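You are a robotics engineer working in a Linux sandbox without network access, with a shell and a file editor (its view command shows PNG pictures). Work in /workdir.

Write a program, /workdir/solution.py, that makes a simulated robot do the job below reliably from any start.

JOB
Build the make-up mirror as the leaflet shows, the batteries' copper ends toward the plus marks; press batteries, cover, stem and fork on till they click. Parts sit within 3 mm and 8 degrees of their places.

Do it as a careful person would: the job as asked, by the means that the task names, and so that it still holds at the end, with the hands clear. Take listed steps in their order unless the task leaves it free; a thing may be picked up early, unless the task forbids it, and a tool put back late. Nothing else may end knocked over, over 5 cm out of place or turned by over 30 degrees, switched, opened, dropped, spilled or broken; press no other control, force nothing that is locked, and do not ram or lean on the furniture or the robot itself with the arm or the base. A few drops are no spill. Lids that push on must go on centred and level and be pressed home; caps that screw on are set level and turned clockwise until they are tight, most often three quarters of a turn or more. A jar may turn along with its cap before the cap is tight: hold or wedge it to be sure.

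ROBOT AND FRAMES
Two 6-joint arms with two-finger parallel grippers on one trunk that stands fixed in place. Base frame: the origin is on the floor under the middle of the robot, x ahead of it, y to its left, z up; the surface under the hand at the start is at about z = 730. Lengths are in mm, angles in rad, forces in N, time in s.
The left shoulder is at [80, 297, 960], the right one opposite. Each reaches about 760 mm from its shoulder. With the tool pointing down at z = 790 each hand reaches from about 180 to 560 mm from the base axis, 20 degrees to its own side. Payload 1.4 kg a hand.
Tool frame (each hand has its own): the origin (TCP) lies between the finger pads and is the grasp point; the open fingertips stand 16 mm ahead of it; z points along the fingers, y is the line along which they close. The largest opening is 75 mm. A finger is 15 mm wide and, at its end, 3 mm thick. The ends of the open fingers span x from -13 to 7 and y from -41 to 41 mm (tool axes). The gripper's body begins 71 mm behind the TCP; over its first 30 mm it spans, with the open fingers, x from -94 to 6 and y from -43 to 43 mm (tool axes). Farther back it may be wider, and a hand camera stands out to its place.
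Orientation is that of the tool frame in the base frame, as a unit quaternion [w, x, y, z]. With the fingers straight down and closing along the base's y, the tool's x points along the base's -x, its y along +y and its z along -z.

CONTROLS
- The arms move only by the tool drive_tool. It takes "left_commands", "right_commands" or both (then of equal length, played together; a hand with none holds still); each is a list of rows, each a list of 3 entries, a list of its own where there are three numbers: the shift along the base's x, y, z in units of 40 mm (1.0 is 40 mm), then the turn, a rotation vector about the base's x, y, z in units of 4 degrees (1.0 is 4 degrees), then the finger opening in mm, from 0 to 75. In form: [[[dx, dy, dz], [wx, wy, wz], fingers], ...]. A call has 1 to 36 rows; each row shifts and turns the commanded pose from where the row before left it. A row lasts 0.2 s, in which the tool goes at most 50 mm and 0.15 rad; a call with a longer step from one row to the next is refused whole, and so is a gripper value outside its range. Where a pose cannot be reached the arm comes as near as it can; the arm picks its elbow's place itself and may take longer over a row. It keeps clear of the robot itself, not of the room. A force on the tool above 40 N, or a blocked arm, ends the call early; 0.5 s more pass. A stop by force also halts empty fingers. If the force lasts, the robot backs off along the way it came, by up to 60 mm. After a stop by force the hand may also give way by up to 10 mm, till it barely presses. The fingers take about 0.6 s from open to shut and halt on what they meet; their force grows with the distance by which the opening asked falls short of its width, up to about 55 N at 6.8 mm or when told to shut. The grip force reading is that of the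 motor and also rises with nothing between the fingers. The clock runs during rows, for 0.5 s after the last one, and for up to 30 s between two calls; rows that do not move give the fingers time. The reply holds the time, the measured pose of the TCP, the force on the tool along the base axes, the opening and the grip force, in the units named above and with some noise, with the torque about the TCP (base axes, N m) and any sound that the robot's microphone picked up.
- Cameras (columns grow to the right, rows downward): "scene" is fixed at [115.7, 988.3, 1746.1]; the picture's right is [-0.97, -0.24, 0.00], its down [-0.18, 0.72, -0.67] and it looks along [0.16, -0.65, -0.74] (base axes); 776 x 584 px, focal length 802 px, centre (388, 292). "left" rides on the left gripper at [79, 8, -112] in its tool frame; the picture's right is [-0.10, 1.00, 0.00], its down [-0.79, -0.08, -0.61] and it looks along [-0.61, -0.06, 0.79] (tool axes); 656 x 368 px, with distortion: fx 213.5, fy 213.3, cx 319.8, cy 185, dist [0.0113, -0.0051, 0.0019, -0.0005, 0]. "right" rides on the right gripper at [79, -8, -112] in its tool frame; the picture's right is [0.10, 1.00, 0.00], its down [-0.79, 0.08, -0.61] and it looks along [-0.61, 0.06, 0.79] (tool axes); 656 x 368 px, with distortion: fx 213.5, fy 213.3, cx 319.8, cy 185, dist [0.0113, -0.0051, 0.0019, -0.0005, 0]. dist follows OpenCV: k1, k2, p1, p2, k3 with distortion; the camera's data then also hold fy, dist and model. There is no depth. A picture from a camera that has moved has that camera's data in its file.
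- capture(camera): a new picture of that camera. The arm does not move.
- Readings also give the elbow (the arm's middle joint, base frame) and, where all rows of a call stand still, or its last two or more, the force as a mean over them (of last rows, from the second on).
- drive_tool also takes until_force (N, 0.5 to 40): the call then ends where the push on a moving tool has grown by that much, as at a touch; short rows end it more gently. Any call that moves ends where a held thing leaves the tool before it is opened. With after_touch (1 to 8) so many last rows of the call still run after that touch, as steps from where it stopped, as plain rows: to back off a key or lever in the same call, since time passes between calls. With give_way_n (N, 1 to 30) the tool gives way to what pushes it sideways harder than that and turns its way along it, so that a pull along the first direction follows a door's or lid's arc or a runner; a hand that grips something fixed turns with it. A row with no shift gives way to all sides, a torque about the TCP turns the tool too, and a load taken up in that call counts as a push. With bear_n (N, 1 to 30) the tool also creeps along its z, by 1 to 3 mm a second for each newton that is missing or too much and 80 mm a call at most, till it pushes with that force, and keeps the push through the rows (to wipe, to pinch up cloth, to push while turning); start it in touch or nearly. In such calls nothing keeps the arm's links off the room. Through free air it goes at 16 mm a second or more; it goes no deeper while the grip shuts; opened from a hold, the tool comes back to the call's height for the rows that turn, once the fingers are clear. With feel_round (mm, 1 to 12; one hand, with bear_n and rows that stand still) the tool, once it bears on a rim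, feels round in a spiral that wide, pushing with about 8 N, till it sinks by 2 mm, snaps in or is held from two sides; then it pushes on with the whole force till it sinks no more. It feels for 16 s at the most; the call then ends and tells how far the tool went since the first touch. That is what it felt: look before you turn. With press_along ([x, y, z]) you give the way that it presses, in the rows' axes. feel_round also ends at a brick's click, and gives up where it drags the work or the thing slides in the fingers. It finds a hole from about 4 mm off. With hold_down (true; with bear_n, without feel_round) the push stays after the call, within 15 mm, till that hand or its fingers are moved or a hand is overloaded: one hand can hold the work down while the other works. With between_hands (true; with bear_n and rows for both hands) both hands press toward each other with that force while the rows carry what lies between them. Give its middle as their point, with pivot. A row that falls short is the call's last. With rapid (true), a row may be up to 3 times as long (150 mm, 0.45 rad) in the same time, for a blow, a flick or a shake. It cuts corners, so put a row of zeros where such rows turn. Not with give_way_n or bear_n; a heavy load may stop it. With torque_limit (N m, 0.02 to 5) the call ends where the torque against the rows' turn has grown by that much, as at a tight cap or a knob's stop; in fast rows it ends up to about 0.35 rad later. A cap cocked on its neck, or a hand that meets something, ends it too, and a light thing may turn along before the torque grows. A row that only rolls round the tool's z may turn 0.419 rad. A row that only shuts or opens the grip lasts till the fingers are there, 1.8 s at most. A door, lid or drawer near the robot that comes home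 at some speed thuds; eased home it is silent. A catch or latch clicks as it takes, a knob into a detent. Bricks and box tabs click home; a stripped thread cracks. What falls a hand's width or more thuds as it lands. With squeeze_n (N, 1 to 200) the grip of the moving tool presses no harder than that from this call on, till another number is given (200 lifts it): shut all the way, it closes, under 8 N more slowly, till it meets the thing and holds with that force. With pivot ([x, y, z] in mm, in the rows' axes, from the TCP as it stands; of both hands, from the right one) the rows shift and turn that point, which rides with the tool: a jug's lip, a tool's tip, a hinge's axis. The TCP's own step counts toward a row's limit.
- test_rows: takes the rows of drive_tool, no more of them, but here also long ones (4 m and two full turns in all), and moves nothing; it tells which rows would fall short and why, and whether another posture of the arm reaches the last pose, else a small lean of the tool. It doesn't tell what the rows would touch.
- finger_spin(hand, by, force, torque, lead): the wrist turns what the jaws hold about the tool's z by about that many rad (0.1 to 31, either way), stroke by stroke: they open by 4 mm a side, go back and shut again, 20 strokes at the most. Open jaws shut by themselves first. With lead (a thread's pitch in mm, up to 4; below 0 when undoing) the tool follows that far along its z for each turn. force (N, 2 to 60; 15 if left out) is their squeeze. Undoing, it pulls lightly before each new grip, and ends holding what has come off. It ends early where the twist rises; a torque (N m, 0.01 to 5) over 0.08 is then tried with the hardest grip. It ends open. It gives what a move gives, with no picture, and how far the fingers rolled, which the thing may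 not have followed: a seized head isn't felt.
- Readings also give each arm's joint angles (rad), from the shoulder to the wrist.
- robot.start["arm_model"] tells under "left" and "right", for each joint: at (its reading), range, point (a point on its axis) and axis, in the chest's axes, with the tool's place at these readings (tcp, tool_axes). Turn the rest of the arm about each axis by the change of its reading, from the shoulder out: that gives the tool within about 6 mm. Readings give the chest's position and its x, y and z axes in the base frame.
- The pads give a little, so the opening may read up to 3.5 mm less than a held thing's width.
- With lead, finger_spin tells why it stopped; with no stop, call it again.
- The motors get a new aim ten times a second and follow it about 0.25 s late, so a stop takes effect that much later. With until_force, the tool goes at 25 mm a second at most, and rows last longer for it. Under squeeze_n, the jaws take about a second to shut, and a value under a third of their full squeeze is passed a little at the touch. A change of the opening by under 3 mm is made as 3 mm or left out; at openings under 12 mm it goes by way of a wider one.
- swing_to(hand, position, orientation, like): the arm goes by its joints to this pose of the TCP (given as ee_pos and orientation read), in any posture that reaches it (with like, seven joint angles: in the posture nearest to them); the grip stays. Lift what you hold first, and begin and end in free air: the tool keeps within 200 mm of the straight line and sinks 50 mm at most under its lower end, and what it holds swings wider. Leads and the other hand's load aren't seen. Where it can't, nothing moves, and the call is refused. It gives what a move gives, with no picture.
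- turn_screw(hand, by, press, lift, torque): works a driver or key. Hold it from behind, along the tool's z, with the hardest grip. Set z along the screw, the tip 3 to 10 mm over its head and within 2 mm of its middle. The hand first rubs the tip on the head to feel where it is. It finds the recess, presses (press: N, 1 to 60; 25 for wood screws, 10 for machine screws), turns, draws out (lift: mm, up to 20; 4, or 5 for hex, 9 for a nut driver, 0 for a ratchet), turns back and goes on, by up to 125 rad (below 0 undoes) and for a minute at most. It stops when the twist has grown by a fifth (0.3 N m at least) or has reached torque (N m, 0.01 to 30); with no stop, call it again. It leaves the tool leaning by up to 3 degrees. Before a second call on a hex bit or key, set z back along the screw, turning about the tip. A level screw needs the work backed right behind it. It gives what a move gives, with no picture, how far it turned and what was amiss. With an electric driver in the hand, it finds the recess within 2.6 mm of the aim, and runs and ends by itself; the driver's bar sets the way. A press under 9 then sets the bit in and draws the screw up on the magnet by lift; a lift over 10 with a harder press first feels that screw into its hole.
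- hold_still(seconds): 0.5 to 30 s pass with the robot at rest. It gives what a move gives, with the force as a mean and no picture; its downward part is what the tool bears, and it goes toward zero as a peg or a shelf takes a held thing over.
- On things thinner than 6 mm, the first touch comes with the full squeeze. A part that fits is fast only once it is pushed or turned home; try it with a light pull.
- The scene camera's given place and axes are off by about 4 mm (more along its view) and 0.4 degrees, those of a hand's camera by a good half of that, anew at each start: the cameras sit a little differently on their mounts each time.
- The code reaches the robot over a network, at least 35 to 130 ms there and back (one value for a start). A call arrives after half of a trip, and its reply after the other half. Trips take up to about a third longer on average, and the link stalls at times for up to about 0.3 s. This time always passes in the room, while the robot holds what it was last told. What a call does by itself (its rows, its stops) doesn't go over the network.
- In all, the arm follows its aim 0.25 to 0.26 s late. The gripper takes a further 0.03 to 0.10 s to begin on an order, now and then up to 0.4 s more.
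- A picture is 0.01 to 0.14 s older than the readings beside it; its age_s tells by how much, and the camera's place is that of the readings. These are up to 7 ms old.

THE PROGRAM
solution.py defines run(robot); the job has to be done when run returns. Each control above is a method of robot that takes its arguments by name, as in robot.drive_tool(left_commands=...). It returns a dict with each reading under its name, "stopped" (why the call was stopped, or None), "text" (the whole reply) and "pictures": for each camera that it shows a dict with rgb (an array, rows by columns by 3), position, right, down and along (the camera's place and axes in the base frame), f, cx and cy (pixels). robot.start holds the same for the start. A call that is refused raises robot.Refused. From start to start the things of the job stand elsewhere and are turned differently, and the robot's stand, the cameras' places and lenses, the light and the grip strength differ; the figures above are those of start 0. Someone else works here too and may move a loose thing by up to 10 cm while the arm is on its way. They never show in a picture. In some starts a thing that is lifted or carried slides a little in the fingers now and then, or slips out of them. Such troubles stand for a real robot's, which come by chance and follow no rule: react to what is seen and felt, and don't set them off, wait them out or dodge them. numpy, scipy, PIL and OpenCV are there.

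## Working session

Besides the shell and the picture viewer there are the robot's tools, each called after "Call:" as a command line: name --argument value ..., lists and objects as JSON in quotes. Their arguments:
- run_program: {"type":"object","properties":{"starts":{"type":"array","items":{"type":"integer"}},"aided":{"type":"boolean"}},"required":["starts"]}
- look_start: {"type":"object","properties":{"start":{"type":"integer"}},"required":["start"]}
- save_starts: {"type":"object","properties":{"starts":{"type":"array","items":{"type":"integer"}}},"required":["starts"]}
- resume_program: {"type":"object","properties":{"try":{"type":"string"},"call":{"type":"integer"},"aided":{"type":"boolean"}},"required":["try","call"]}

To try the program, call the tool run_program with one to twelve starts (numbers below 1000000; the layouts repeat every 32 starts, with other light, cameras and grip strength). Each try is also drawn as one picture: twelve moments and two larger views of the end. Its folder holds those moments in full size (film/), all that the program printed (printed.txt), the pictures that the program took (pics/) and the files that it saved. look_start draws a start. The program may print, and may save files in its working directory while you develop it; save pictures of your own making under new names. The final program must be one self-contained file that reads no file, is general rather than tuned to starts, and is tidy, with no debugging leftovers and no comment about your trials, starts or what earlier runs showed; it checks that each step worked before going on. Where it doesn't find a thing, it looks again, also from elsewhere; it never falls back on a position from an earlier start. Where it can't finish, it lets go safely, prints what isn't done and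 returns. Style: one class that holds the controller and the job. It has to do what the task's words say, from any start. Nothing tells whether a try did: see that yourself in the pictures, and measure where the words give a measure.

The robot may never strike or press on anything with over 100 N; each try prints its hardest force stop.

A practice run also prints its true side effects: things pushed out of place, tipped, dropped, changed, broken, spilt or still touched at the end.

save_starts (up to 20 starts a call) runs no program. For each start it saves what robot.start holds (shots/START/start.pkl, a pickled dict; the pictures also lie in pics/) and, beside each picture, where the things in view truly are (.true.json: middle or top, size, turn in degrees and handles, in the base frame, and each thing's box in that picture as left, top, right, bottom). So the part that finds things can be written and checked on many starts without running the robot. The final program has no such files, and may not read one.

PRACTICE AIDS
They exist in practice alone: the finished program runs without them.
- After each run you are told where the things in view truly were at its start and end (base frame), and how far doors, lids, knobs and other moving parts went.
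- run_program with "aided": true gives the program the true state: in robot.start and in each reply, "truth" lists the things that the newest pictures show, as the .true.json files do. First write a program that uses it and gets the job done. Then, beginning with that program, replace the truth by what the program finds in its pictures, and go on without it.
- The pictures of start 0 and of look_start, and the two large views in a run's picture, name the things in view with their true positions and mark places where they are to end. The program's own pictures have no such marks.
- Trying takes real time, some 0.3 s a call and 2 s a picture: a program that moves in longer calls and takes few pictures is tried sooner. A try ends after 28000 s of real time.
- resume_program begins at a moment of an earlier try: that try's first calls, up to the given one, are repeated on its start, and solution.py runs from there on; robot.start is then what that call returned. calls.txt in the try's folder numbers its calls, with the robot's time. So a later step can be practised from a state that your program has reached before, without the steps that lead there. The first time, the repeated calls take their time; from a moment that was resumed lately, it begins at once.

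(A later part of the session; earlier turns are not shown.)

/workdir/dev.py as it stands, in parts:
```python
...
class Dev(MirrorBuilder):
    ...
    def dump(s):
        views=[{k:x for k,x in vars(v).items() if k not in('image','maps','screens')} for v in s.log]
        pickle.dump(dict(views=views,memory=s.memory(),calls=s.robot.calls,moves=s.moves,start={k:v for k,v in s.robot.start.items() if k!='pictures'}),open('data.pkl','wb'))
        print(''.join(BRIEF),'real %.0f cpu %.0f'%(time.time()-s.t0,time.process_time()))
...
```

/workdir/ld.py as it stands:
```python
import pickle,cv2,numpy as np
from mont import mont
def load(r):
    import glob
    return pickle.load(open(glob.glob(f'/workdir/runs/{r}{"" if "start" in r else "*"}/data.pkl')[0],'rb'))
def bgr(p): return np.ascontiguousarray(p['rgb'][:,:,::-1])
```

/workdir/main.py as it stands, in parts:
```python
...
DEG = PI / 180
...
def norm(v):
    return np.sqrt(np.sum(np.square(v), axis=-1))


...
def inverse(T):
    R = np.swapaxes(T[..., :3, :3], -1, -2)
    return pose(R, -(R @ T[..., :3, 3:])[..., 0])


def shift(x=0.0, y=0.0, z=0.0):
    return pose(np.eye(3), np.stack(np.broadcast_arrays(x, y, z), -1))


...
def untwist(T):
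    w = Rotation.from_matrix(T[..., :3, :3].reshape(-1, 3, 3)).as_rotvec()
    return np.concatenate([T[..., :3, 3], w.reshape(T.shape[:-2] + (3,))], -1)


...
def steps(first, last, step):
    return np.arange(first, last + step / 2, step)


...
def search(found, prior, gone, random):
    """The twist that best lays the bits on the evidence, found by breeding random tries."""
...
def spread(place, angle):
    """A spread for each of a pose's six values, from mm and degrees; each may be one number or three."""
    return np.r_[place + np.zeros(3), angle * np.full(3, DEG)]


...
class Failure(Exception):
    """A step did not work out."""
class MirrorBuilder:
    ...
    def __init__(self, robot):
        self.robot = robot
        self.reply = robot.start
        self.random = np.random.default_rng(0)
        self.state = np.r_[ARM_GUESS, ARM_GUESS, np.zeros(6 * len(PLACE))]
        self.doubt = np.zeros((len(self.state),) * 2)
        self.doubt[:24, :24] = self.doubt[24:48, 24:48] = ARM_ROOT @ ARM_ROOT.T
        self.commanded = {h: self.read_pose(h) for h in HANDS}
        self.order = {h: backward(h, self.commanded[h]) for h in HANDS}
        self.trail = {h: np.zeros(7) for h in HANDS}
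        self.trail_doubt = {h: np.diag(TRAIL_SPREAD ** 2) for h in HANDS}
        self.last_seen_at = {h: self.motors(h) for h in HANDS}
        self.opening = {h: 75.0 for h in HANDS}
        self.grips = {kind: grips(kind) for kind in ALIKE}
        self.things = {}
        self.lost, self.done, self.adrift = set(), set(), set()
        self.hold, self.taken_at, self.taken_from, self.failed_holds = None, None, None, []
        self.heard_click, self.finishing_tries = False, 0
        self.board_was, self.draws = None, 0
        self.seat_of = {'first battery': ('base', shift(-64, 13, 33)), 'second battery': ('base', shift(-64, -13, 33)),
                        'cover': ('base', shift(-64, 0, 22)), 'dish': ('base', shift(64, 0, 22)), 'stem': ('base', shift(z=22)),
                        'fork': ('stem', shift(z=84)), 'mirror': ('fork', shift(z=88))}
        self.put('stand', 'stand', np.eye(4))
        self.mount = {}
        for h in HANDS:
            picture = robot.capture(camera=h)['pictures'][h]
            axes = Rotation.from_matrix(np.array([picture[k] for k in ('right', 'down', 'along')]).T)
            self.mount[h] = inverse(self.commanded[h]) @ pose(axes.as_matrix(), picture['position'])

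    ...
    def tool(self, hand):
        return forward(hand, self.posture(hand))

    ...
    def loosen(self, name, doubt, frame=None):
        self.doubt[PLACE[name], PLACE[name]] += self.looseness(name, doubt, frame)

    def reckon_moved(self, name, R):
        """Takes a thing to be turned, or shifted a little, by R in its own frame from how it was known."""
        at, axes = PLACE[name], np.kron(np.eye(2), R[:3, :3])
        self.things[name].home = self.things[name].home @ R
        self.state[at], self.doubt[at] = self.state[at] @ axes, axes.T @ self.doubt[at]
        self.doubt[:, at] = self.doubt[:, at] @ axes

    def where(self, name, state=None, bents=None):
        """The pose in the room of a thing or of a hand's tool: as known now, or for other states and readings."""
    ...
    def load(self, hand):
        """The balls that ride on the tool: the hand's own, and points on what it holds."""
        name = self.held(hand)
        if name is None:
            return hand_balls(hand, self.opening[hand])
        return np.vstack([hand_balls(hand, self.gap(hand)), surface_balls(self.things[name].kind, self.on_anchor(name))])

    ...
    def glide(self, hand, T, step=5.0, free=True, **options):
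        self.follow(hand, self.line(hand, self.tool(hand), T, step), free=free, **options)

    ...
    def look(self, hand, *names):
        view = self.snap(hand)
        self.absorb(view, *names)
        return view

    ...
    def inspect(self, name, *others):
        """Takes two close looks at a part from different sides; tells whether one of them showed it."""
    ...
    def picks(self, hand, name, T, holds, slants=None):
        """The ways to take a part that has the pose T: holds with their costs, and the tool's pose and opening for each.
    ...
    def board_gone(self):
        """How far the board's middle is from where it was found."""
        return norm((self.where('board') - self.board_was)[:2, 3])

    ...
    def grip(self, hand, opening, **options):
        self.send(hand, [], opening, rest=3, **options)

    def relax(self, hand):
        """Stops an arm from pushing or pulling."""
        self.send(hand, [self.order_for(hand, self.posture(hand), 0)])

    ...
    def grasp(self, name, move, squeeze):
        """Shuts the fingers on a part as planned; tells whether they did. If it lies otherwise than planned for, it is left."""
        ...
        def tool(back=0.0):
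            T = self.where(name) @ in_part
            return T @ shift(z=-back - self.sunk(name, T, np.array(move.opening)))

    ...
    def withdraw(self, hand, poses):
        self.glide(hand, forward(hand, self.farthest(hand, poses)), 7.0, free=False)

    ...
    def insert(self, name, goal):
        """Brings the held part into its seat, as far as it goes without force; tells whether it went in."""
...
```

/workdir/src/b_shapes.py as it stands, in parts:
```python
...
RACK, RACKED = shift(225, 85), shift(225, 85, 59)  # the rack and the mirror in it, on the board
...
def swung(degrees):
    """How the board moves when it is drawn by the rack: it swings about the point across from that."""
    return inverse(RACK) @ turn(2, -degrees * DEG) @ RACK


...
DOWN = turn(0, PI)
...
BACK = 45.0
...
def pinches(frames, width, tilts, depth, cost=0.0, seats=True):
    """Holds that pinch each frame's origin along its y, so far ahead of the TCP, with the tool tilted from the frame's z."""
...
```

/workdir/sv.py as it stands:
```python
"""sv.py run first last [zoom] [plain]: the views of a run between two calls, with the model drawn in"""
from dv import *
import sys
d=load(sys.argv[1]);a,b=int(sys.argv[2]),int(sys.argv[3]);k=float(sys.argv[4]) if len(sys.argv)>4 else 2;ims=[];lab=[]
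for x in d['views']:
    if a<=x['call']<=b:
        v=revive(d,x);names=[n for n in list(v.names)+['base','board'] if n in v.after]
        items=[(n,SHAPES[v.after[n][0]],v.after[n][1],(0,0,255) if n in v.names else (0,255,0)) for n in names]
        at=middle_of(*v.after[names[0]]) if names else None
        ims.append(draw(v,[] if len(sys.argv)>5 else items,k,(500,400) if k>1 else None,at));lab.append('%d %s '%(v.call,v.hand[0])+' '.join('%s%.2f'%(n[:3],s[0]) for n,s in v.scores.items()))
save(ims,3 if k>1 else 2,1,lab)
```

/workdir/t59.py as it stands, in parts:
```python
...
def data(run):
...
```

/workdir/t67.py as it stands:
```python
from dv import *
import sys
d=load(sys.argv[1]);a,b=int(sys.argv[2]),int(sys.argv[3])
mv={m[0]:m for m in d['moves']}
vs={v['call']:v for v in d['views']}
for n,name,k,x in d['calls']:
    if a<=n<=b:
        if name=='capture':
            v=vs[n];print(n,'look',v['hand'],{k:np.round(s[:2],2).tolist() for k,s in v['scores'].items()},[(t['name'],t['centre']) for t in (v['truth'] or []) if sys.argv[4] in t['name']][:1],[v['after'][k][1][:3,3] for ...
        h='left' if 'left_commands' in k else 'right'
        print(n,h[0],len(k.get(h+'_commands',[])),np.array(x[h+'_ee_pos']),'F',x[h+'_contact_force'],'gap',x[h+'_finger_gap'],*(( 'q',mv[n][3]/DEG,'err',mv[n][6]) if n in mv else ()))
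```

Call:
run_program --starts '[186,187,188,189,190,191,192,193]' --aided true

```text
start 186: the program ran to its end; ended at 747 s after 352 calls; force stops 0; side effects: none; picture: runs/062_start186/film.png
truly, at the start (base frame, mm): earring dish middle [676.0, -139.0, 752.0], turned -86.0 degrees; round mirror middle [617.0, -115.0, 799.0], turned -88.0 degrees; battery middle [373.0, 380.0, 747.0], turned -30.0 degrees; battery middle [675.0, 315.0, 744.0], turned 164.0 degrees; battery cover middle [399.0, 118.0, 752.0], turned -88.0 degrees; mirror stem middle [390.0, -104.0, 750.0], turned 117.0 degrees; mirror fork middle [584.0, 359.0, 751.0], turned 96.0 degrees; blue work board middle [524.0, 107.0, 766.0], turned -88.0 degrees; mirror base middle [544.0, 107.0, 758.0], turned -88.0 degrees
truly, at the end (base frame, mm): earring dish middle [510.0, 32.0, 774.0], turned -64.0 degrees; round mirror middle [513.0, 96.0, 934.0], turned -93.0 degrees; battery cover middle [517.0, 160.0, 774.0], turned 87.0 degrees; mirror stem middle [513.0, 96.0, 812.0], turned 87.0 degrees; mirror fork middle [513.0, 96.0, 896.0], turned 87.0 degrees
+Pfirs ~[83 second battery is not where it was]+Pseco +Pcove ~+dish ~+Pstem ~+Pfork D+mirr dish  real 1454 cpu 74

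start 187: the program ran to its end; ended at 816 s after 347 calls; force stops 0; side effects: mirror cell0 on the floor; picture: runs/062_start187/film.png
truly, at the start (base frame, mm): earring dish middle [194.0, -254.0, 749.0], turned 62.0 degrees; round mirror middle [441.0, -227.0, 799.0], turned -92.0 degrees; battery middle [235.0, 94.0, 747.0], turned 136.0 degrees; battery middle [249.0, 41.0, 747.0], turned 19.0 degrees; battery cover middle [214.0, 193.0, 749.0], turned -96.0 degrees; mirror stem middle [393.0, -211.0, 754.0], turned 171.0 degrees; mirror fork middle [544.0, 267.0, 747.0], turned 87.0 degrees; mirror base middle [386.0, 0.0, 758.0], turned -92.0 degrees; blue work board middle [366.0, 1.0, 766.0], turned -92.0 degrees
truly, at the end (base frame, mm): earring dish middle [194.0, -254.0, 748.0], turned 62.0 degrees; round mirror middle [441.0, -227.0, 799.0], turned -92.0 degrees; battery middle [401.0, 64.0, 773.0], turned -92.0 degrees; battery cover middle [214.0, 193.0, 749.0], turned -96.0 degrees; mirror stem middle [393.0, -211.0, 754.0], turned 171.0 degrees; mirror fork middle [544.0, 267.0, 747.0], turned 87.0 degrees
Giving up: the second battery is not where it was; the second battery cannot be moved by either hand; the second battery was not found.
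Not fitted: second battery, cover, dish, stem, fork, mirror.
+Pfirs [71 second battery is not where it was][110 second battery cannot be moved by either hand][147 second battery was not found][189 second battery is not where it was][231 second battery is not where it was][270 second battery was not found][309 second battery is not where it was][346 second battery was not found] real 1380 cpu 104

start 188: the program ran to its end; ended at 627 s after 298 calls; force stops 0; side effects: none; picture: runs/062_start188/film.png
truly, at the start (base frame, mm): earring dish middle [332.0, -274.0, 752.0], turned -122.0 degrees; round mirror middle [527.0, -179.0, 799.0], turned -90.0 degrees; battery middle [578.0, 119.0, 747.0], turned 84.0 degrees; battery middle [359.0, 252.0, 747.0], turned -117.0 degrees; battery cover middle [273.0, 72.0, 748.0], turned 180.0 degrees; mirror stem middle [405.0, -149.0, 754.0], turned -138.0 degrees; mirror fork middle [503.0, 363.0, 749.0], turned -124.0 degrees; mirror base middle [460.0, 45.0, 758.0], turned -90.0 degrees; blue work board middle [440.0, 45.0, 766.0], turned -90.0 degrees; make-up mirror leaflet middle [762.0, 114.0, 863.0], turned -77.0 degrees
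truly, at the end (base frame, mm): earring dish middle [461.0, -17.0, 774.0], turned 13.0 degrees; round mirror middle [461.0, 47.0, 934.0], turned -89.0 degrees; battery cover middle [460.0, 111.0, 774.0], turned -89.0 degrees; mirror stem middle [461.0, 47.0, 812.0], turned 178.0 degrees; mirror fork middle [461.0, 47.0, 896.0], turned 91.0 degrees
+Pfirs +Pseco +Pcove -+dish -+Pstem ~+Pfork --+mirr dish  real 1349 cpu 63

start 189: the program ran to its end; ended at 568 s after 269 calls; force stops 0; side effects: none; picture: runs/062_start189/film.png
truly, at the start (base frame, mm): earring dish middle [338.0, -347.0, 752.0], turned -102.0 degrees; round mirror middle [488.0, -230.0, 799.0], turned -83.0 degrees; battery middle [577.0, -23.0, 737.0], turned -133.0 degrees; battery middle [347.0, 125.0, 747.0], turned -80.0 degrees; battery cover middle [293.0, 286.0, 752.0], turned -65.0 degrees; mirror stem middle [376.0, -188.0, 754.0], turned 125.0 degrees; mirror fork middle [459.0, 177.0, 751.0], turned 124.0 degrees; mirror base middle [397.0, -14.0, 758.0], turned -83.0 degrees; blue work board middle [377.0, -16.0, 766.0], turned -83.0 degrees; make-up mirror leaflet middle [729.0, 4.0, 863.0], turned -82.0 degrees
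truly, at the end (base frame, mm): earring dish middle [406.0, -78.0, 774.0], turned 11.0 degrees; round mirror middle [397.0, -13.0, 934.0], turned -83.0 degrees; battery cover middle [390.0, 49.0, 774.0], turned -83.0 degrees; mirror stem middle [397.0, -14.0, 812.0], turned -174.0 degrees; mirror fork middle [397.0, -14.0, 896.0], turned 97.0 degrees
+pPfirs +Pseco +Pcove +dish +Pstem ~+Pfork +mirr dish  real 1228 cpu 71

start 190: the program ran to its end; ended at 581 s after 272 calls; force stops 0; side effects: none; picture: runs/062_start190/film.png
truly, at the start (base frame, mm): earring dish middle [302.0, -249.0, 752.0], turned -97.0 degrees; round mirror middle [469.0, -178.0, 799.0], turned -91.0 degrees; battery middle [251.0, 71.0, 747.0], turned 135.0 degrees; battery middle [525.0, 348.0, 747.0], turned -78.0 degrees; battery cover middle [563.0, 65.0, 748.0], turned 27.0 degrees; mirror stem middle [360.0, -182.0, 754.0], turned 4.0 degrees; mirror fork middle [264.0, 180.0, 750.0], turned -42.0 degrees; mirror base middle [409.0, 48.0, 758.0], turned -91.0 degrees; blue work board middle [389.0, 49.0, 766.0], turned -91.0 degrees
truly, at the end (base frame, mm): earring dish middle [408.0, -16.0, 774.0], turned -163.0 degrees; round mirror middle [408.0, 49.0, 934.0], turned -91.0 degrees; battery cover middle [410.0, 112.0, 774.0], turned -91.0 degrees; mirror stem middle [409.0, 49.0, 812.0], turned -89.0 degrees; mirror fork middle [409.0, 49.0, 896.0], turned 89.0 degrees
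+Pfirs +Pseco [85 cover is not where it was][102 cover slipped out of the fingers]+Pcove +dish +Pstem +Pfork +[262 mirror is not home]mirr dish  real 1240 cpu 60

start 191: the program ran to its end; ended at 526 s after 236 calls; force stops 0; side effects: none; picture: runs/062_start191/film.png
truly, at the start (base frame, mm): earring dish middle [345.0, -177.0, 752.0], turned -114.0 degrees; round mirror middle [534.0, -92.0, 799.0], turned -83.0 degrees; battery middle [204.0, 367.0, 737.0], turned 137.0 degrees; battery middle [237.0, 292.0, 737.0], turned -97.0 degrees; battery cover middle [267.0, 154.0, 751.0], turned -145.0 degrees; mirror stem middle [400.0, -50.0, 754.0], turned 172.0 degrees; mirror fork middle [486.0, 383.0, 751.0], turned 92.0 degrees; mirror base middle [444.0, 124.0, 758.0], turned -83.0 degrees; blue work board middle [424.0, 122.0, 766.0], turned -83.0 degrees
truly, at the end (base frame, mm): earring dish middle [453.0, 62.0, 774.0], turned 99.0 degrees; round mirror middle [444.0, 125.0, 934.0], turned -83.0 degrees; battery cover middle [437.0, 188.0, 774.0], turned 96.0 degrees; mirror stem middle [445.0, 125.0, 812.0], turned 97.0 degrees; mirror fork middle [445.0, 125.0, 896.0], turned 97.0 degrees
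+Pfirs +Pseco +Pcove +dish +Pstem +Pfork +mirr dish  real 1132 cpu 46

start 192: the program ran to its end; ended at 595 s after 263 calls; force stops 0; side effects: none; picture: runs/062_start192/film.png
truly, at the start (base frame, mm): earring dish middle [373.0, -172.0, 752.0], turned 54.0 degrees; round mirror middle [502.0, -108.0, 799.0], turned -86.0 degrees; battery middle [230.0, 201.0, 737.0], turned -80.0 degrees; battery middle [381.0, 280.0, 747.0], turned 146.0 degrees; battery cover middle [557.0, 287.0, 749.0], turned 114.0 degrees; mirror stem middle [275.0, -112.0, 750.0], turned 122.0 degrees; mirror fork middle [483.0, 424.0, 749.0], turned 74.0 degrees; mirror base middle [422.0, 112.0, 758.0], turned -86.0 degrees; blue work board middle [402.0, 111.0, 766.0], turned -86.0 degrees
truly, at the end (base frame, mm): earring dish middle [426.0, 47.0, 774.0], turned 80.0 degrees; round mirror middle [423.0, 112.0, 934.0], turned -86.0 degrees; battery cover middle [418.0, 175.0, 774.0], turned -86.0 degrees; mirror stem middle [423.0, 111.0, 812.0], turned -178.0 degrees; mirror fork middle [423.0, 111.0, 896.0], turned 94.0 degrees
+Pfirs [65 second battery is not where it was]+Pseco +Pcove +dish ~+Pstem +Pfork +mirr dish  real 1262 cpu 59

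start 193: the program ran to its end; ended at 594 s after 263 calls; force stops 0; side effects: none; picture: runs/062_start193/film.png
truly, at the start (base frame, mm): earring dish middle [423.0, -381.0, 746.0], turned -29.0 degrees; round mirror middle [540.0, -239.0, 799.0], turned -84.0 degrees; battery middle [436.0, 231.0, 747.0], turned 6.0 degrees; battery middle [436.0, 136.0, 747.0], turned 44.0 degrees; battery cover middle [274.0, 255.0, 752.0], turned 9.0 degrees; mirror stem middle [376.0, -216.0, 754.0], turned 0.0 degrees; mirror fork middle [506.0, 305.0, 749.0], turned 82.0 degrees
truly, at the end (base frame, mm): earring dish middle [458.0, -84.0, 774.0], turned 65.0 degrees; round mirror middle [450.0, -22.0, 934.0], turned -84.0 degrees; battery cover middle [443.0, 42.0, 774.0], turned -84.0 degrees; mirror stem middle [450.0, -22.0, 812.0], turned 96.0 degrees; mirror fork middle [450.0, -22.0, 896.0], turned 96.0 degrees
+Pfirs [64 second battery is not where it was]~+Pseco +Pcove +dish +Pstem +Pfork +mirr dish  real 1245 cpu 56
```

```bash
cd /workdir && export OMP_NUM_THREADS=1 OPENBLAS_NUM_THREADS=1; cut -c1-200 runs/062_start187/log.txt; cat > t97.py <<'E'
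"""t97.py run 'truth name': the true places as they change"""
from dv import *
import sys
d=load(sys.argv[1]);last=None
for v in d['views']:
    t=[(t['centre'],t.get('yaw')) for t in v['truth'] or [] if t['name']==sys.argv[2]]
    if t!=last: print(v['call'],v['hand'][0],'t=%.0f'%v['reply']['time_s'],t)
    last=t
E
python t97.py 062_start187 battery | cut -c1-150 | head -50; grep -B4 -A4 'mirror is not home' runs/062_start190/log.txt | cut -c1-200
```

```text
  40 plan first  l w14 tilt 16 12 cost 1.7 seat
  62 peck True t1(0.2 0.4 16.9) (-0.4 -0.1 7.4) j(-0.7 0.3 6.8) j(-0.8 0.3 6.8) (-0.8 0.3 7.1) j(0.7 -0.6 6.6)
  65 press True 2 9N[-0.5 -0.9 -4.7]
  67 first battery DONE  t=152
  67 plan second l w14 tilt 16 12 cost 2.4 seat
  71 TROUBLE the second battery is not where it was
   72 TEXT ['heard: thud']
  77 spot second battery False False
  110 TROUBLE the second battery cannot be moved by either hand
  117 spot second battery False False
  147 spot second battery False False
  147 TROUBLE the second battery was not found
  153 spot second battery False False
  186 plan second l w50 tilt 20 1 cost 4.6 spot
  189 TROUBLE the second battery is not where it was
  195 spot second battery False False
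  228 plan second l w14 tilt 16 21 cost 4.8 spot
  231 TROUBLE the second battery is not where it was
  237 spot second battery False False
  270 spot second battery False False
  270 TROUBLE the second battery was not found
  277 spot second battery False False
  307 plan second l w14 tilt 8 12 cost 4.5 spot
  309 TROUBLE the second battery is not where it was
  315 spot second battery False False
  346 spot second battery False False
  346 TROUBLE the second battery was not found
5 l t=7 [([235.0, 94.0, 747.0], 136.0), ([249.0, 41.0, 747.0], 19.0)]
50 l t=118 [([235.0, 94.0, 747.0], 136.0), ([248.0, 42.0, 773.0], 19.0)]
53 l t=128 [([235.0, 94.0, 747.0], 136.0), ([402.0, 64.0, 814.0], -93.0)]
55 l t=131 [([235.0, 94.0, 747.0], 136.0), ([403.0, 64.0, 794.0], -93.0)]
69 l t=157 [([235.0, 94.0, 747.0], 136.0), ([401.0, 64.0, 773.0], -92.0)]
71 l t=159 [([116.0, -54.0, 359.0], -33.0), ([401.0, 64.0, 773.0], -92.0)]
73 l t=163 [([346.0, -142.0, 7.0], -56.0), ([401.0, 64.0, 773.0], -92.0)]
  228 plan mirror r w14 tilt 29 30 cost 1.3 seat
  247 upset mirror [-0.9  0.4 -3.2  0.2 -0.4 -0.5] 0.48
  254 peck True t4(3.0 -2.9 23.7) (1.4 1.1 4.9) (1.0 1.0 0.3)
  262 upset mirror [ 0.4  0.9  2.8  0.8 -1.3 -1. ] 0.47
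  262 TROUBLE the mirror is not home
  264 upset mirror [-1.2 -1.4 -3.3 -1.2  1.4  1.1] 0.55
  266 mirror DONE [-0.6 -0.5 -0.2  0.1  0.3  0.1] t=556
  271 dish DONE [ 0.7  0.3  0.6  0.1  0.1 -0.1] t=574
```

View /workdir/runs/062_start187/film.png

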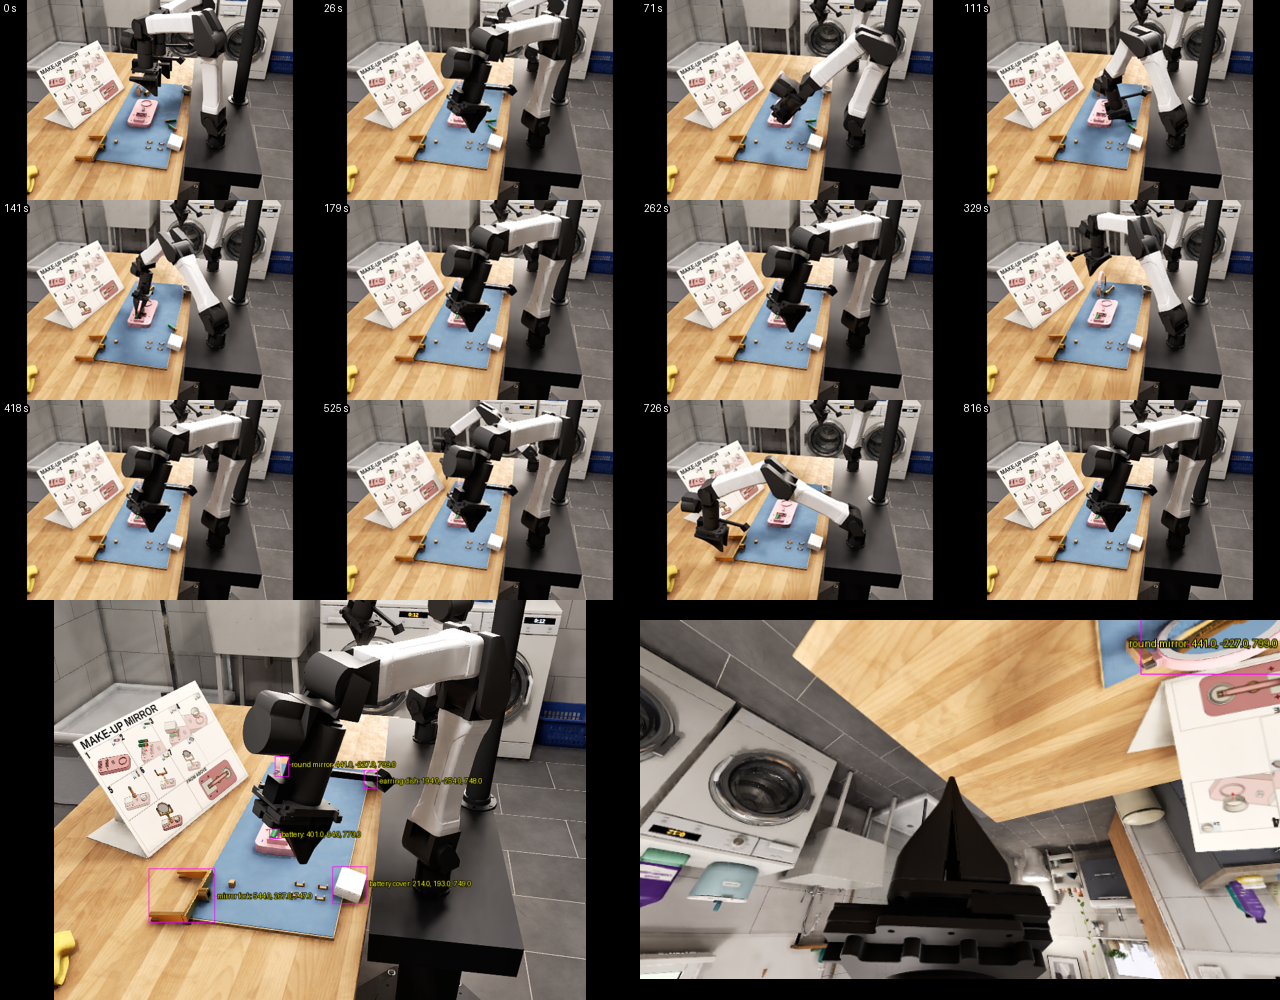

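```bash
cd /workdir && export OMP_NUM_THREADS=1 OPENBLAS_NUM_THREADS=1; python t67.py 062_start187 67 72 'second battery' | cut -c1-250; sed -n 66,74p runs/062_start187/calls.txt | cut -c1-200; python sv.py 062_start187 69 71; cat > t98.py <<'E'
"""things moved by someone else: when, how far, and where the hand was"""
from main import *
import glob,pickle,sys
np.set_printoptions(precision=0,suppress=True)
for r in sorted(f for p in sys.argv[1:] for f in glob.glob('runs/%s*'%p)):
    try: d=pickle.load(open(r+'/data.pkl','rb'));L=open(r+'/log.txt').read()
    except Exception: continue
    V=d['views']
    for l in L.split('\n'):
        if 'is not where it was' in l and 'TROUBLE' in l:
            n=int(l.split()[0]);kind=l.split()[-6];i=[k for k,v in enumerate(V) if v['call']==n]
            if not i: continue
            i=i[0];get=lambda v:[np.r_[t['centre'],t.get('yaw',0)] for t in v['truth'] or [] if t['name'].endswith(kind) and t['centre'][2]<765]
            before=next((v for v in V[i-1::-1] if get(v)),None);after=next((v for v in V[i:] if get(v)),None)
            print(r[5:],n,kind,before and (before['call'],get(before)),after and (after['call'],get(after)),'tcp',np.array(V[i]['reply'][V[i]['hand']+'_ee_pos']))
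            break
E
python t98.py 05 06 | sed 's/array//g' | cut -c1-230
```

```text
67 l 8 [383.6  48.7 830.9] F [0.4, 0.2, -1.2] gap 20.6 q [-47.09  43.44  82.39  54.89  15.31 -44.29] err [-2.05 -0.07 -1.03]
68 l 15 [251.6  86.8 822.5] F [0.3, 0.1, 1.4] gap 31.6 q [-41.85  34.45 101.52  57.72  -9.28  -3.72] err [-0.1   0.14 -0.28]
69 look left {'board': [0.79, 105.3], 'base': [0.64, 103.35], 'second battery': [0.57, 55.5]} [] [array([233.5 ,  95.48, 748.05])]
70 l 10 [236.6  87.7 782. ] F [1.1, 0.5, 1.6] gap 31.6 q [-43.21  37.82 107.08  48.87  -9.34  -3.13] err [-1.95  1.43 -1.37]
71 look left {'board': [0.81, 98.0], 'base': [0.65, 101.28], 'second battery': [0.03, 64.52]} [] [array([233.48,  95.51, 748.05])]
72 l 14 [292.9  98.7 885.2] F [-0.3, -0.2, -1.8] gap 0.0 q [-39.31  27.07  94.27  73.26 -14.87 -72.25] err [-0.71  0.44 -0.1 ]
66 150.0 s drive_tool
67 152.2 s drive_tool
68 156.6 s drive_tool
69 156.7 s capture
70 159.4 s drive_tool
71 159.5 s capture
72 163.2 s drive_tool
73 163.3 s capture
74 169.3 s drive_tool
050_start218 106 cover (104, [([399., 118., 752., -88.])]) (106, [([438.,  84., 752., -88.])]) tcp [402. 118. 828.]
051_start130 45 battery (43, [([209., 253., 747.,  17.]), ([468., 133., 747.,  41.])]) (45, [([209., 253., 747.,  17.]), ([468., 201., 747.,  -4.])]) tcp [466. 132. 778.]
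056_start158 41 battery (39, [([251.,  71., 747., 135.]), ([525., 348., 747., -78.])]) (41, [([251.,  71., 747., 135.]), ([ 441.,  319.,  747., -100.])]) tcp [524. 347. 779.]
061_start182 46 battery (44, [([330., 357., 747., 150.]), ([309., 206., 747.,  34.])]) (46, [([330., 357., 747., 150.]), ([380., 250., 747.,  34.])]) tcp [307. 205. 781.]
061_start184 69 battery (53, [([396.,  73., 747.,  28.])]) (69, [([396.,  73., 747.,  28.])]) tcp [439.  54. 814.]
062_start186 83 battery (81, [([ 421.,  -18.,  747., -161.])]) (83, [([ 439.,  -69.,  747., -151.])]) tcp [422. -14. 821.]
062_start187 71 battery (69, [([235.,  94., 747., 136.])]) (71, [([116., -54., 359., -33.])]) tcp [237.  88. 782.]
062_start190 85 cover (72, [([563.,  65., 748.,  27.])]) (85, [([611.,  84., 742.,  35.])]) tcp [530.  53. 810.]
062_start192 65 battery (63, [([381., 280., 747., 146.])]) (65, [([448., 295., 747., 139.])]) tcp [380. 280. 780.]
062_start193 64 battery (53, [([436., 136., 747.,  44.])]) (64, [([367., 158., 747.,  42.])]) tcp [434. 139. 821.]
```

View /workdir/v/a.png

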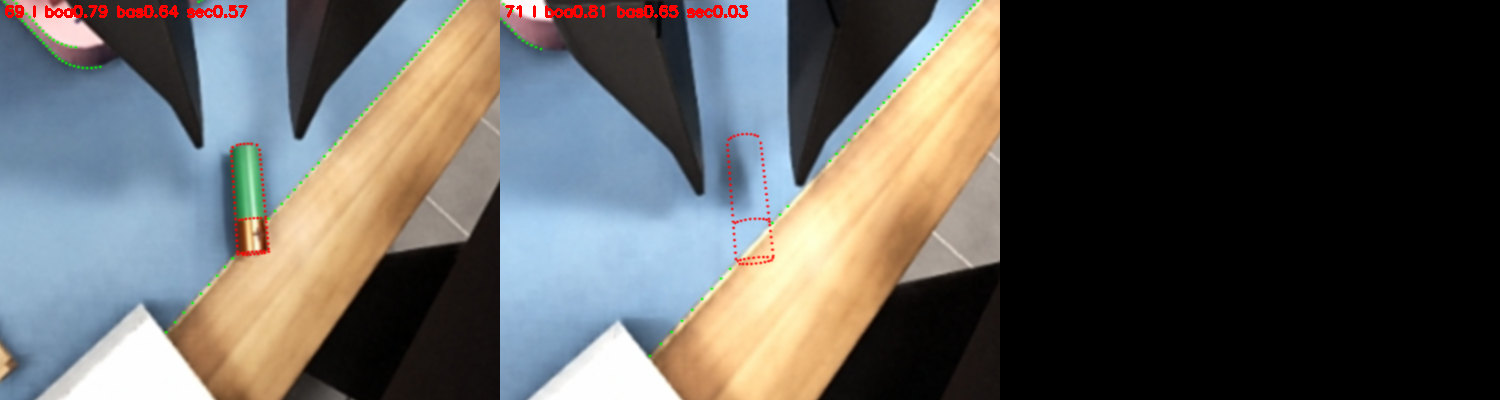

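Call:
run_program --starts '[194,195,196,197,198,199,200,201]' --aided true

```text
start 194: the program ran to its end; ended at 546 s after 247 calls; force stops 0; side effects: none; picture: runs/063_start194/film.png
truly, at the start (base frame, mm): earring dish middle [262.0, -217.0, 752.0], turned 79.0 degrees; round mirror middle [445.0, -153.0, 799.0], turned -89.0 degrees; battery middle [209.0, 253.0, 747.0], turned 17.0 degrees; battery middle [468.0, 133.0, 747.0], turned 41.0 degrees; battery cover middle [260.0, 339.0, 752.0], turned -176.0 degrees; mirror stem middle [385.0, -148.0, 754.0], turned 68.0 degrees; mirror fork middle [487.0, 315.0, 749.0], turned -15.0 degrees; mirror base middle [375.0, 70.0, 758.0], turned -89.0 degrees; blue work board middle [355.0, 70.0, 766.0], turned -89.0 degrees
truly, at the end (base frame, mm): earring dish middle [377.0, 5.0, 774.0], turned 162.0 degrees; round mirror middle [376.0, 70.0, 934.0], turned -89.0 degrees; battery cover middle [374.0, 134.0, 774.0], turned 91.0 degrees; mirror stem middle [375.0, 70.0, 812.0], turned 92.0 degrees; mirror fork middle [375.0, 70.0, 896.0], turned 91.0 degrees
+Pfirs +Pseco +Pcove +dish +Pstem +Pfork +mirr dish  real 1226 cpu 46

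start 195: the program ran to its end; ended at 577 s after 266 calls; force stops 0; side effects: none; picture: runs/063_start195/film.png
truly, at the start (base frame, mm): earring dish middle [280.0, -259.0, 752.0], turned -34.0 degrees; round mirror middle [502.0, -166.0, 799.0], turned -84.0 degrees; battery middle [502.0, 151.0, 747.0], turned 95.0 degrees; battery middle [302.0, 363.0, 747.0], turned -108.0 degrees; battery cover middle [260.0, 94.0, 752.0], turned -179.0 degrees; mirror stem middle [247.0, -143.0, 749.0], turned -137.0 degrees; mirror fork middle [479.0, 261.0, 751.0], turned 139.0 degrees; mirror base middle [412.0, 51.0, 758.0], turned -84.0 degrees; blue work board middle [392.0, 48.0, 766.0], turned -84.0 degrees; make-up mirror leaflet middle [750.0, 100.0, 863.0], turned -69.0 degrees
truly, at the end (base frame, mm): earring dish middle [420.0, -13.0, 774.0], turned 99.0 degrees; round mirror middle [413.0, 51.0, 934.0], turned -84.0 degrees; battery cover middle [405.0, 115.0, 774.0], turned 97.0 degrees; mirror stem middle [412.0, 51.0, 812.0], turned -82.0 degrees; mirror fork middle [412.0, 51.0, 896.0], turned 96.0 degrees
+Pfirs +Pseco -+Pcove +dish ~+Pstem +Pfork +mirr dish  real 1353 cpu 59

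start 196: the program ran to its end; ended at 616 s after 293 calls; force stops 0; side effects: none; picture: runs/063_start196/film.png
truly, at the start (base frame, mm): earring dish middle [427.0, -185.0, 752.0], turned -70.0 degrees; round mirror middle [560.0, -115.0, 799.0], turned -87.0 degrees; battery middle [323.0, 345.0, 747.0], turned -179.0 degrees; battery middle [336.0, 183.0, 747.0], turned -20.0 degrees; battery cover middle [466.0, 365.0, 752.0], turned -179.0 degrees; mirror stem middle [514.0, -111.0, 754.0], turned -19.0 degrees; mirror fork middle [591.0, 392.0, 751.0], turned -58.0 degrees; mirror base middle [485.0, 107.0, 758.0], turned -87.0 degrees; blue work board middle [465.0, 106.0, 766.0], turned -87.0 degrees
truly, at the end (base frame, mm): earring dish middle [488.0, 43.0, 774.0], turned -85.0 degrees; round mirror middle [485.0, 107.0, 934.0], turned -87.0 degrees; battery cover middle [482.0, 170.0, 774.0], turned 92.0 degrees; mirror stem middle [485.0, 106.0, 812.0], turned 92.0 degrees; mirror fork middle [485.0, 106.0, 896.0], turned -88.0 degrees
+Pfirs [67 second battery is not where it was]+Pseco +Pcove -+dish ~+Pstem ~+Pfork +mirr dish  real 1387 cpu 60

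start 197: the program ran to its end; ended at 763 s after 353 calls; force stops 0; side effects: none; picture: runs/063_start197/film.png
truly, at the start (base frame, mm): earring dish middle [390.0, -326.0, 752.0], turned 154.0 degrees; round mirror middle [564.0, -251.0, 799.0], turned -87.0 degrees; battery middle [511.0, 131.0, 747.0], turned -168.0 degrees; battery middle [587.0, 32.0, 747.0], turned -66.0 degrees; battery cover middle [347.0, 9.0, 752.0], turned 113.0 degrees; mirror stem middle [352.0, -177.0, 754.0], turned 7.0 degrees; mirror fork middle [543.0, 244.0, 750.0], turned 99.0 degrees; mirror base middle [489.0, -29.0, 758.0], turned -87.0 degrees; blue work board middle [469.0, -30.0, 766.0], turned -87.0 degrees
truly, at the end (base frame, mm): earring dish middle [494.0, -93.0, 774.0], turned 114.0 degrees; round mirror middle [490.0, -28.0, 934.0], turned -88.0 degrees; battery cover middle [487.0, 35.0, 774.0], turned 93.0 degrees; mirror stem middle [490.0, -29.0, 812.0], turned 93.0 degrees; mirror fork middle [490.0, -29.0, 896.0], turned 93.0 degrees
~+Pfirs ~+Pseco [127 cover slipped out of the fingers][145 cover slipped out of the fingers]+Pcove +dish [215 stem slipped out of the fingers]-+Pstem [262 right arm was held up]~+Pfork +mirr dish  real 1748 cpu 95

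start 198: the program ran to its end; ended at 744 s after 343 calls; force stops 0; side effects: none; picture: runs/063_start198/film.png
truly, at the start (base frame, mm): earring dish middle [408.0, -415.0, 747.0], turned 115.0 degrees; round mirror middle [565.0, -306.0, 799.0], turned -96.0 degrees; battery middle [665.0, -24.0, 744.0], turned -180.0 degrees; battery middle [548.0, 116.0, 747.0], turned -52.0 degrees; battery cover middle [372.0, 151.0, 751.0], turned 32.0 degrees; mirror stem middle [372.0, -105.0, 754.0], turned 35.0 degrees; mirror fork middle [538.0, 182.0, 751.0], turned 55.0 degrees; blue work board middle [503.0, -74.0, 766.0], turned -96.0 degrees; mirror base middle [523.0, -76.0, 758.0], turned -96.0 degrees
truly, at the end (base frame, mm): earring dish middle [461.0, -149.0, 774.0], turned -43.0 degrees; round mirror middle [475.0, -86.0, 934.0], turned -103.0 degrees; battery cover middle [490.0, -24.0, 774.0], turned 77.0 degrees; mirror stem middle [476.0, -87.0, 812.0], turned -103.0 degrees; mirror fork middle [476.0, -87.0, 896.0], turned 77.0 degrees
~[58 first battery slipped out of the fingers]+Pfirs D[136 second battery is not where it was]+Pseco +Pcove [200 dish is not where it was]+dish +Pstem +Pfork +mirr dish  real 1795 cpu 96

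start 199: the program ran to its end; ended at 604 s after 292 calls; force stops 0; side effects: none; picture: runs/063_start199/film.png
truly, at the start (base frame, mm): earring dish middle [471.0, -295.0, 752.0], turned 22.0 degrees; round mirror middle [567.0, -257.0, 799.0], turned -84.0 degrees; battery middle [529.0, 173.0, 747.0], turned 61.0 degrees; battery middle [561.0, 27.0, 747.0], turned 67.0 degrees; battery cover middle [265.0, 192.0, 749.0], turned -4.0 degrees; mirror stem middle [431.0, -235.0, 754.0], turned -5.0 degrees; mirror fork middle [323.0, 68.0, 749.0], turned -5.0 degrees; mirror base middle [477.0, -40.0, 758.0], turned -84.0 degrees; blue work board middle [457.0, -42.0, 766.0], turned -84.0 degrees
truly, at the end (base frame, mm): round mirror middle [463.0, -48.0, 934.0], turned -87.0 degrees; battery cover middle [459.0, 17.0, 774.0], turned -87.0 degrees; mirror stem middle [463.0, -47.0, 812.0], turned -87.0 degrees; mirror fork middle [463.0, -47.0, 896.0], turned 94.0 degrees
~+Pfirs +Pseco +Pcove +dish +Pstem +Pfork D+mirr dish  real 1408 cpu 55

start 200: the program ran to its end; ended at 760 s after 327 calls; force stops 0; side effects: none; picture: runs/063_start200/film.png
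truly, at the start (base frame, mm): earring dish middle [295.0, -201.0, 749.0], turned -69.0 degrees; round mirror middle [533.0, -116.0, 799.0], turned -84.0 degrees; battery middle [555.0, 184.0, 747.0], turned -17.0 degrees; battery middle [262.0, 145.0, 737.0], turned -88.0 degrees; battery cover middle [321.0, 200.0, 752.0], turned -84.0 degrees; mirror stem middle [689.0, -31.0, 744.0], turned 34.0 degrees; mirror fork middle [387.0, 284.0, 751.0], turned -65.0 degrees; mirror base middle [446.0, 101.0, 758.0], turned -84.0 degrees; blue work board middle [426.0, 99.0, 766.0], turned -84.0 degrees
truly, at the end (base frame, mm): earring dish middle [452.0, 38.0, 774.0], turned 66.0 degrees; round mirror middle [446.0, 102.0, 934.0], turned -84.0 degrees; battery cover middle [440.0, 165.0, 774.0], turned -84.0 degrees; mirror stem middle [446.0, 101.0, 812.0], turned 6.0 degrees; mirror fork middle [446.0, 101.0, 896.0], turned -85.0 degrees
+Pfirs ~+Pseco +Pcove +dish ~~[201 stem slipped out of the fingers]+Pstem ~+Pfork +mirr dish  real 1730 cpu 89

start 201: the program ran to its end; ended at 548 s after 252 calls; force stops 0; side effects: none; picture: runs/063_start201/film.png
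truly, at the start (base frame, mm): earring dish middle [346.0, -416.0, 748.0], turned -28.0 degrees; round mirror middle [491.0, -297.0, 799.0], turned -89.0 degrees; battery middle [195.0, 125.0, 737.0], turned 127.0 degrees; battery middle [377.0, 155.0, 747.0], turned 179.0 degrees; battery cover middle [270.0, -14.0, 752.0], turned -73.0 degrees; mirror stem middle [517.0, -126.0, 754.0], turned 137.0 degrees; mirror fork middle [287.0, 244.0, 746.0], turned -24.0 degrees; mirror base middle [421.0, -73.0, 758.0], turned -89.0 degrees; blue work board middle [401.0, -73.0, 766.0], turned -89.0 degrees
truly, at the end (base frame, mm): earring dish middle [422.0, -137.0, 774.0], turned 77.0 degrees; round mirror middle [421.0, -74.0, 934.0], turned -89.0 degrees; battery cover middle [420.0, -9.0, 774.0], turned -89.0 degrees; mirror stem middle [421.0, -73.0, 812.0], turned 179.0 degrees; mirror fork middle [421.0, -73.0, 896.0], turned 91.0 degrees
~+Pfirs +Pseco +Pcove +dish +Pstem +Pfork +mirr dish  real 1246 cpu 60
```

```bash
cd /workdir && export OMP_NUM_THREADS=1 OPENBLAS_NUM_THREADS=1; grep -B3 -A2 'held up' runs/063_start197/log.txt | cut -c1-220; grep -H drawn runs/0[456]*/log.txt | cut -c6-120; cat > t99.py <<'E'
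"""the board during drawing: estimate and truth"""
from dv import *
import sys,re
np.set_printoptions(precision=1,suppress=True)
for r in sys.argv[1:]:
    d=load(r);n=int(re.search(r'(\d+) drawn',open('runs/%s/log.txt'%r).read())[1]);B=d['memory']['board_was'];t0=None;print(r)
    for v in d['views']:
        t=next((t for t in v['truth'] or [] if t['name']=='blue work board'),None);t0=t0 or t
        if n-26<=v['call']<=n+12: print(' ',v['call'],v['hand'][0],'gap',v['gaps'][v['hand']],'est %.1f'%norm((v['after']['board'][1]-B)[:2,3]),t and 'true %.1f yaw %.0f'%(norm(np.subtract(t['centre'],t0['centre'])),t['yaw']-t0['yaw']),v['reply']['right_contact_force'],{k:round(float(s[0]),2) for k,s in v['scores'].items()})
E
python t99.py 063_start198
```

```text
  260 stem DONE  t=552
  260 plan fork l w10 tilt 14 19 cost 6.8 spot
   261 TEXT ['right hand out of reach, approached as far as the arm can: row 2 (row 2: the arm would meet the other arm; short by 4.0 mm and 0.0 rad)']
  262 TROUBLE the right arm was held up
  262 plan fork l w10 tilt 5 10 cost 8.1 spot
  272 plan fork l w10 tilt False 10 cost 5.5 spot
041_start116/log.txt:  279 drawn 8 [ 13.3 -37.2   0.    0.    0.   -6.3]
041_start120/log.txt:  272 drawn 5 [  9.7 -29.4   0.    0.    0.   -4.8]
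042_start148/log.txt:  279 drawn 8 [ 10.8 -30.8   0.    0.    0.   -5.4]
045_start180/log.txt:  306 drawn 8 [ 10.3 -38.9   0.    0.    0.   -6.4]
046_start180/log.txt:  318 drawn 8 [ 11.2 -37.9   0.    0.    0.   -6.3]
050_start212/log.txt:  301 drawn 8 [ 12.7 -39.6   0.    0.    0.   -6.5]
050_start216/log.txt:  277 drawn 5 [  8.  -21.8   0.    0.    0.   -3.5]
050_start218/log.txt:  314 drawn 5 [  8.1 -35.7   0.    0.    0.   -5.9]
052_start135/log.txt:  268 drawn 5 [  8.2 -25.    0.    0.    0.   -3.9]
055_start146/log.txt:  270 drawn 3 [  4.  -14.7   0.    0.    0.   -2.4]
056_start152/log.txt:  289 drawn 5 [  7.6 -20.4   0.    0.    0.   -3.6]
056_start154/log.txt:  311 drawn 5 [  6.9 -31.7   0.    0.    0.   -5.2]
057_start166/log.txt:  272 drawn 3 [  4.2 -12.8   0.    0.    0.   -2. ]
058_start172/log.txt:  282 drawn 5 [  9.6 -30.1   0.    0.    0.   -4.9]
058_start178/log.txt:  240 drawn 3 [  4.6 -12.3   0.    0.    0.   -1.9]
061_start184/log.txt:  329 drawn 5 [ 10.3 -27.2   0.    0.    0.   -4.7]
062_start186/log.txt:  313 drawn 5 [  9.  -30.9   0.    0.    0.   -5.2]
063_start198/log.txt:  134 drawn 8 [ 11.4 -46.3   0.    0.    0.   -7.6]
063_start199/log.txt:  256 drawn 5 [  5.4 -14.9   0.    0.    0.   -2.4]
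063_start198
  109 r gap 14.4 est 0.9 true 0.0 yaw 0 [9.6, 1.4, -3.0] {'board': 0.75}
  111 r gap 15.0 est 0.8 true 0.0 yaw 0 [12.6, 1.1, -4.5] {'board': 0.77}
  113 r gap 14.4 est 12.3 true 12.4 yaw -2 [7.5, -0.2, -2.2] {'board': 0.73}
  115 r gap 14.7 est 12.4 true 12.4 yaw -2 [10.9, 0.5, -4.4] {'board': 0.72}
  117 r gap 14.4 est 21.0 true 22.6 yaw -3 [8.5, -0.3, -3.2] {'board': 0.68}
  119 r gap 14.7 est 21.4 true 22.6 yaw -3 [10.7, 0.5, -3.9] {'board': 0.69}
  121 r gap 14.4 est 29.6 true 30.8 yaw -5 [7.5, 0.4, -2.1] {'board': 0.67}
  123 r gap 14.7 est 29.8 true 31.8 yaw -5 [10.6, 1.1, -5.4] {'board': 0.69}
  125 r gap 15.0 est 31.4 true 32.8 yaw -5 [11.6, 1.1, -3.5] {'board': 0.69}
  127 r gap 14.1 est 46.8 true 47.7 yaw -7 [7.1, -0.4, -2.8] {'board': 0.78}
  132 r gap 0.0 est 47.5 true 47.7 yaw -7 [0.2, -1.7, 1.1] {'board': 0.72, 'mirror': 0.54}
  134 r gap 0.0 est 46.7 true 47.7 yaw -7 [-3.8, 0.0, -0.4] {'board': 0.77, 'mirror': 0.39}
  136 r gap 32.0 est 47.0 true 47.7 yaw -7 [-3.3, -0.9, -0.2] {'board': 0.8, 'base': 0.95, 'second battery': 0.04}
  138 r gap 0.0 est 46.8 true 47.7 yaw -7 [0.4, 0.3, -0.7] {'board': 0.73, 'base': 0.81}
  140 r gap 0.0 est 46.6 true 47.7 yaw -7 [-4.1, -1.5, -0.2] {'board': 0.69, 'base': 0.45}
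  142 r gap 0.0 est 46.6 true 47.7 yaw -7 [-4.2, -2.6, -1.4] {'board': 0.74, 'base': 0.63}
  144 r gap 32.0 est 46.7 true 47.7 yaw -7 [1.8, 0.7, -1.4] {'board': 0.71, 'base': 0.62, 'second battery': 0.47}
  146 r gap 32.0 est 47.0 true 47.7 yaw -7 [-3.6, -1.2, 1.1] {'board': 0.77, 'base': 0.61, 'second battery': 0.42}
```

```bash
cd /workdir && ./ed <<'E'
@@ src/b_shapes.py
<<<<
MOST_DRAWN = 36.0
====
ENOUGH_DRAWN, MOST_DRAWN = 34.0, 45.0
>>>>
@@ src/f_plan.py
<<<<
self.board_gone() > MOST_DRAWN - 6
====
self.board_gone() > ENOUGH_DRAWN - 4
>>>>
@@ src/g_hand.py
[[[[     def draw_board(self, swing): ...     def withdraw(
    def tug(self, hand, swing, far_enough):
        """Swings the board by the gripped mirror, bit by bit, by so many degrees or until it has gone far enough."""
        start, way = self.where('board'), np.sign(swing)
        on_board = inverse(start) @ self.tool(hand)
        for ahead in way * steps(1, abs(swing) + 4, 1):
            if far_enough() or -way * untwist(inverse(start) @ self.where('board'))[5] > abs(swing) * DEG:
                break
            before = self.tool(hand)
            self.glide(hand, start @ swung(ahead) @ on_board, free=False)
            went = norm((self.tool(hand) - before)[:2, 3]) / norm((swung(1) @ RACK - RACK)[:2, 3])
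            self.reckon_moved('board', swung(way * went))
            self.loosen('board', went * spread((2, 2, 0), (0, 0, 0.5)))
            self.look(hand)
        self.relax(hand)

    def draw_board(self, swing):
        """Swings the board's end toward the robot by the mirror in its rack. It goes by jerks; one too many is pushed back."""
        self.draws += 1
        holds = pinches(shift(z=47) @ DOWN, 14, steps(-30, 30, 15), 6)
        pick = self.picks('right', 'mirror', self.where('mirror'), holds, (steps(-32, 32, 4), (0,)))
        if not len(pick.holds):
            raise Failure('the mirror is out of reach')
        hand, k = pick.hand, np.argmin(pick.holds['cost'])
        if not self.grasp('mirror', Record(hand=hand, hold=pick.holds[k], tool=pick.tools[k], opening=pick.openings[k]), 40):
            return
        self.tug(hand, swing, lambda: self.board_gone() > ENOUGH_DRAWN)
        if self.board_gone() > MOST_DRAWN:
            self.tug(hand, -3, lambda: self.board_gone() < MOST_DRAWN - 2)
        self.grip(hand, pick.openings[k])
        self.withdraw(hand, self.tool(hand) @ shift(z=-steps(25, BACK, 10)))
        self.loosen('board', spread((2, 2, 0), (0, 0, 0.5)))
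        self.inspect('mirror')

]]]]
E
sed -n '/def tug/,/def lose/p' main.py | tail -12; ls runs/063_start198/ck_*; grep -n 'DONE' runs/063_start198/log.txt | head -1
```

```text
        self.tug(hand, swing, lambda: self.board_gone() > ENOUGH_DRAWN)
        if self.board_gone() > MOST_DRAWN:
            self.tug(hand, -3, lambda: self.board_gone() < MOST_DRAWN - 2)
        self.grip(hand, pick.openings[k])
        self.withdraw(hand, self.tool(hand) @ shift(z=-steps(25, BACK, 10)))
        self.loosen('board', spread((2, 2, 0), (0, 0, 0.5)))
        self.inspect('mirror')

    def withdraw(self, hand, poses):
        self.glide(hand, forward(hand, self.farthest(hand, poses)), 7.0, free=False)

    def lose(self, name, why):
runs/063_start198/ck_134.pkl
runs/063_start198/ck_136.pkl
runs/063_start198/ck_142.pkl
runs/063_start198/ck_150.pkl
runs/063_start198/ck_168.pkl
runs/063_start198/ck_177.pkl
runs/063_start198/ck_197.pkl
runs/063_start198/ck_200.pkl
runs/063_start198/ck_206.pkl
runs/063_start198/ck_215.pkl
runs/063_start198/ck_229.pkl
runs/063_start198/ck_233.pkl
runs/063_start198/ck_236.pkl
runs/063_start198/ck_246.pkl
runs/063_start198/ck_268.pkl
runs/063_start198/ck_277.pkl
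runs/063_start198/ck_295.pkl
runs/063_start198/ck_308.pkl
runs/063_start198/ck_319.pkl
runs/063_start198/ck_332.pkl
runs/063_start198/ck_337.pkl
runs/063_start198/ck_40.pkl
runs/063_start198/ck_53.pkl
runs/063_start198/ck_59.pkl
runs/063_start198/ck_65.pkl
runs/063_start198/ck_77.pkl
runs/063_start198/ck_95.pkl
9:  95 first battery DONE  t=206
```

```bash
cd /workdir && echo '063_start198/ck_95.pkl' > resume.txt; cat > solution.py <<'E'
import sys; sys.path.insert(0,'/workdir')
import dev,main
def run(robot):
    main.MOST_DRAWN=34.0
    s=dev.start(robot);s.draw_board(8);s.dump()
E
```

```text
(no output)
```

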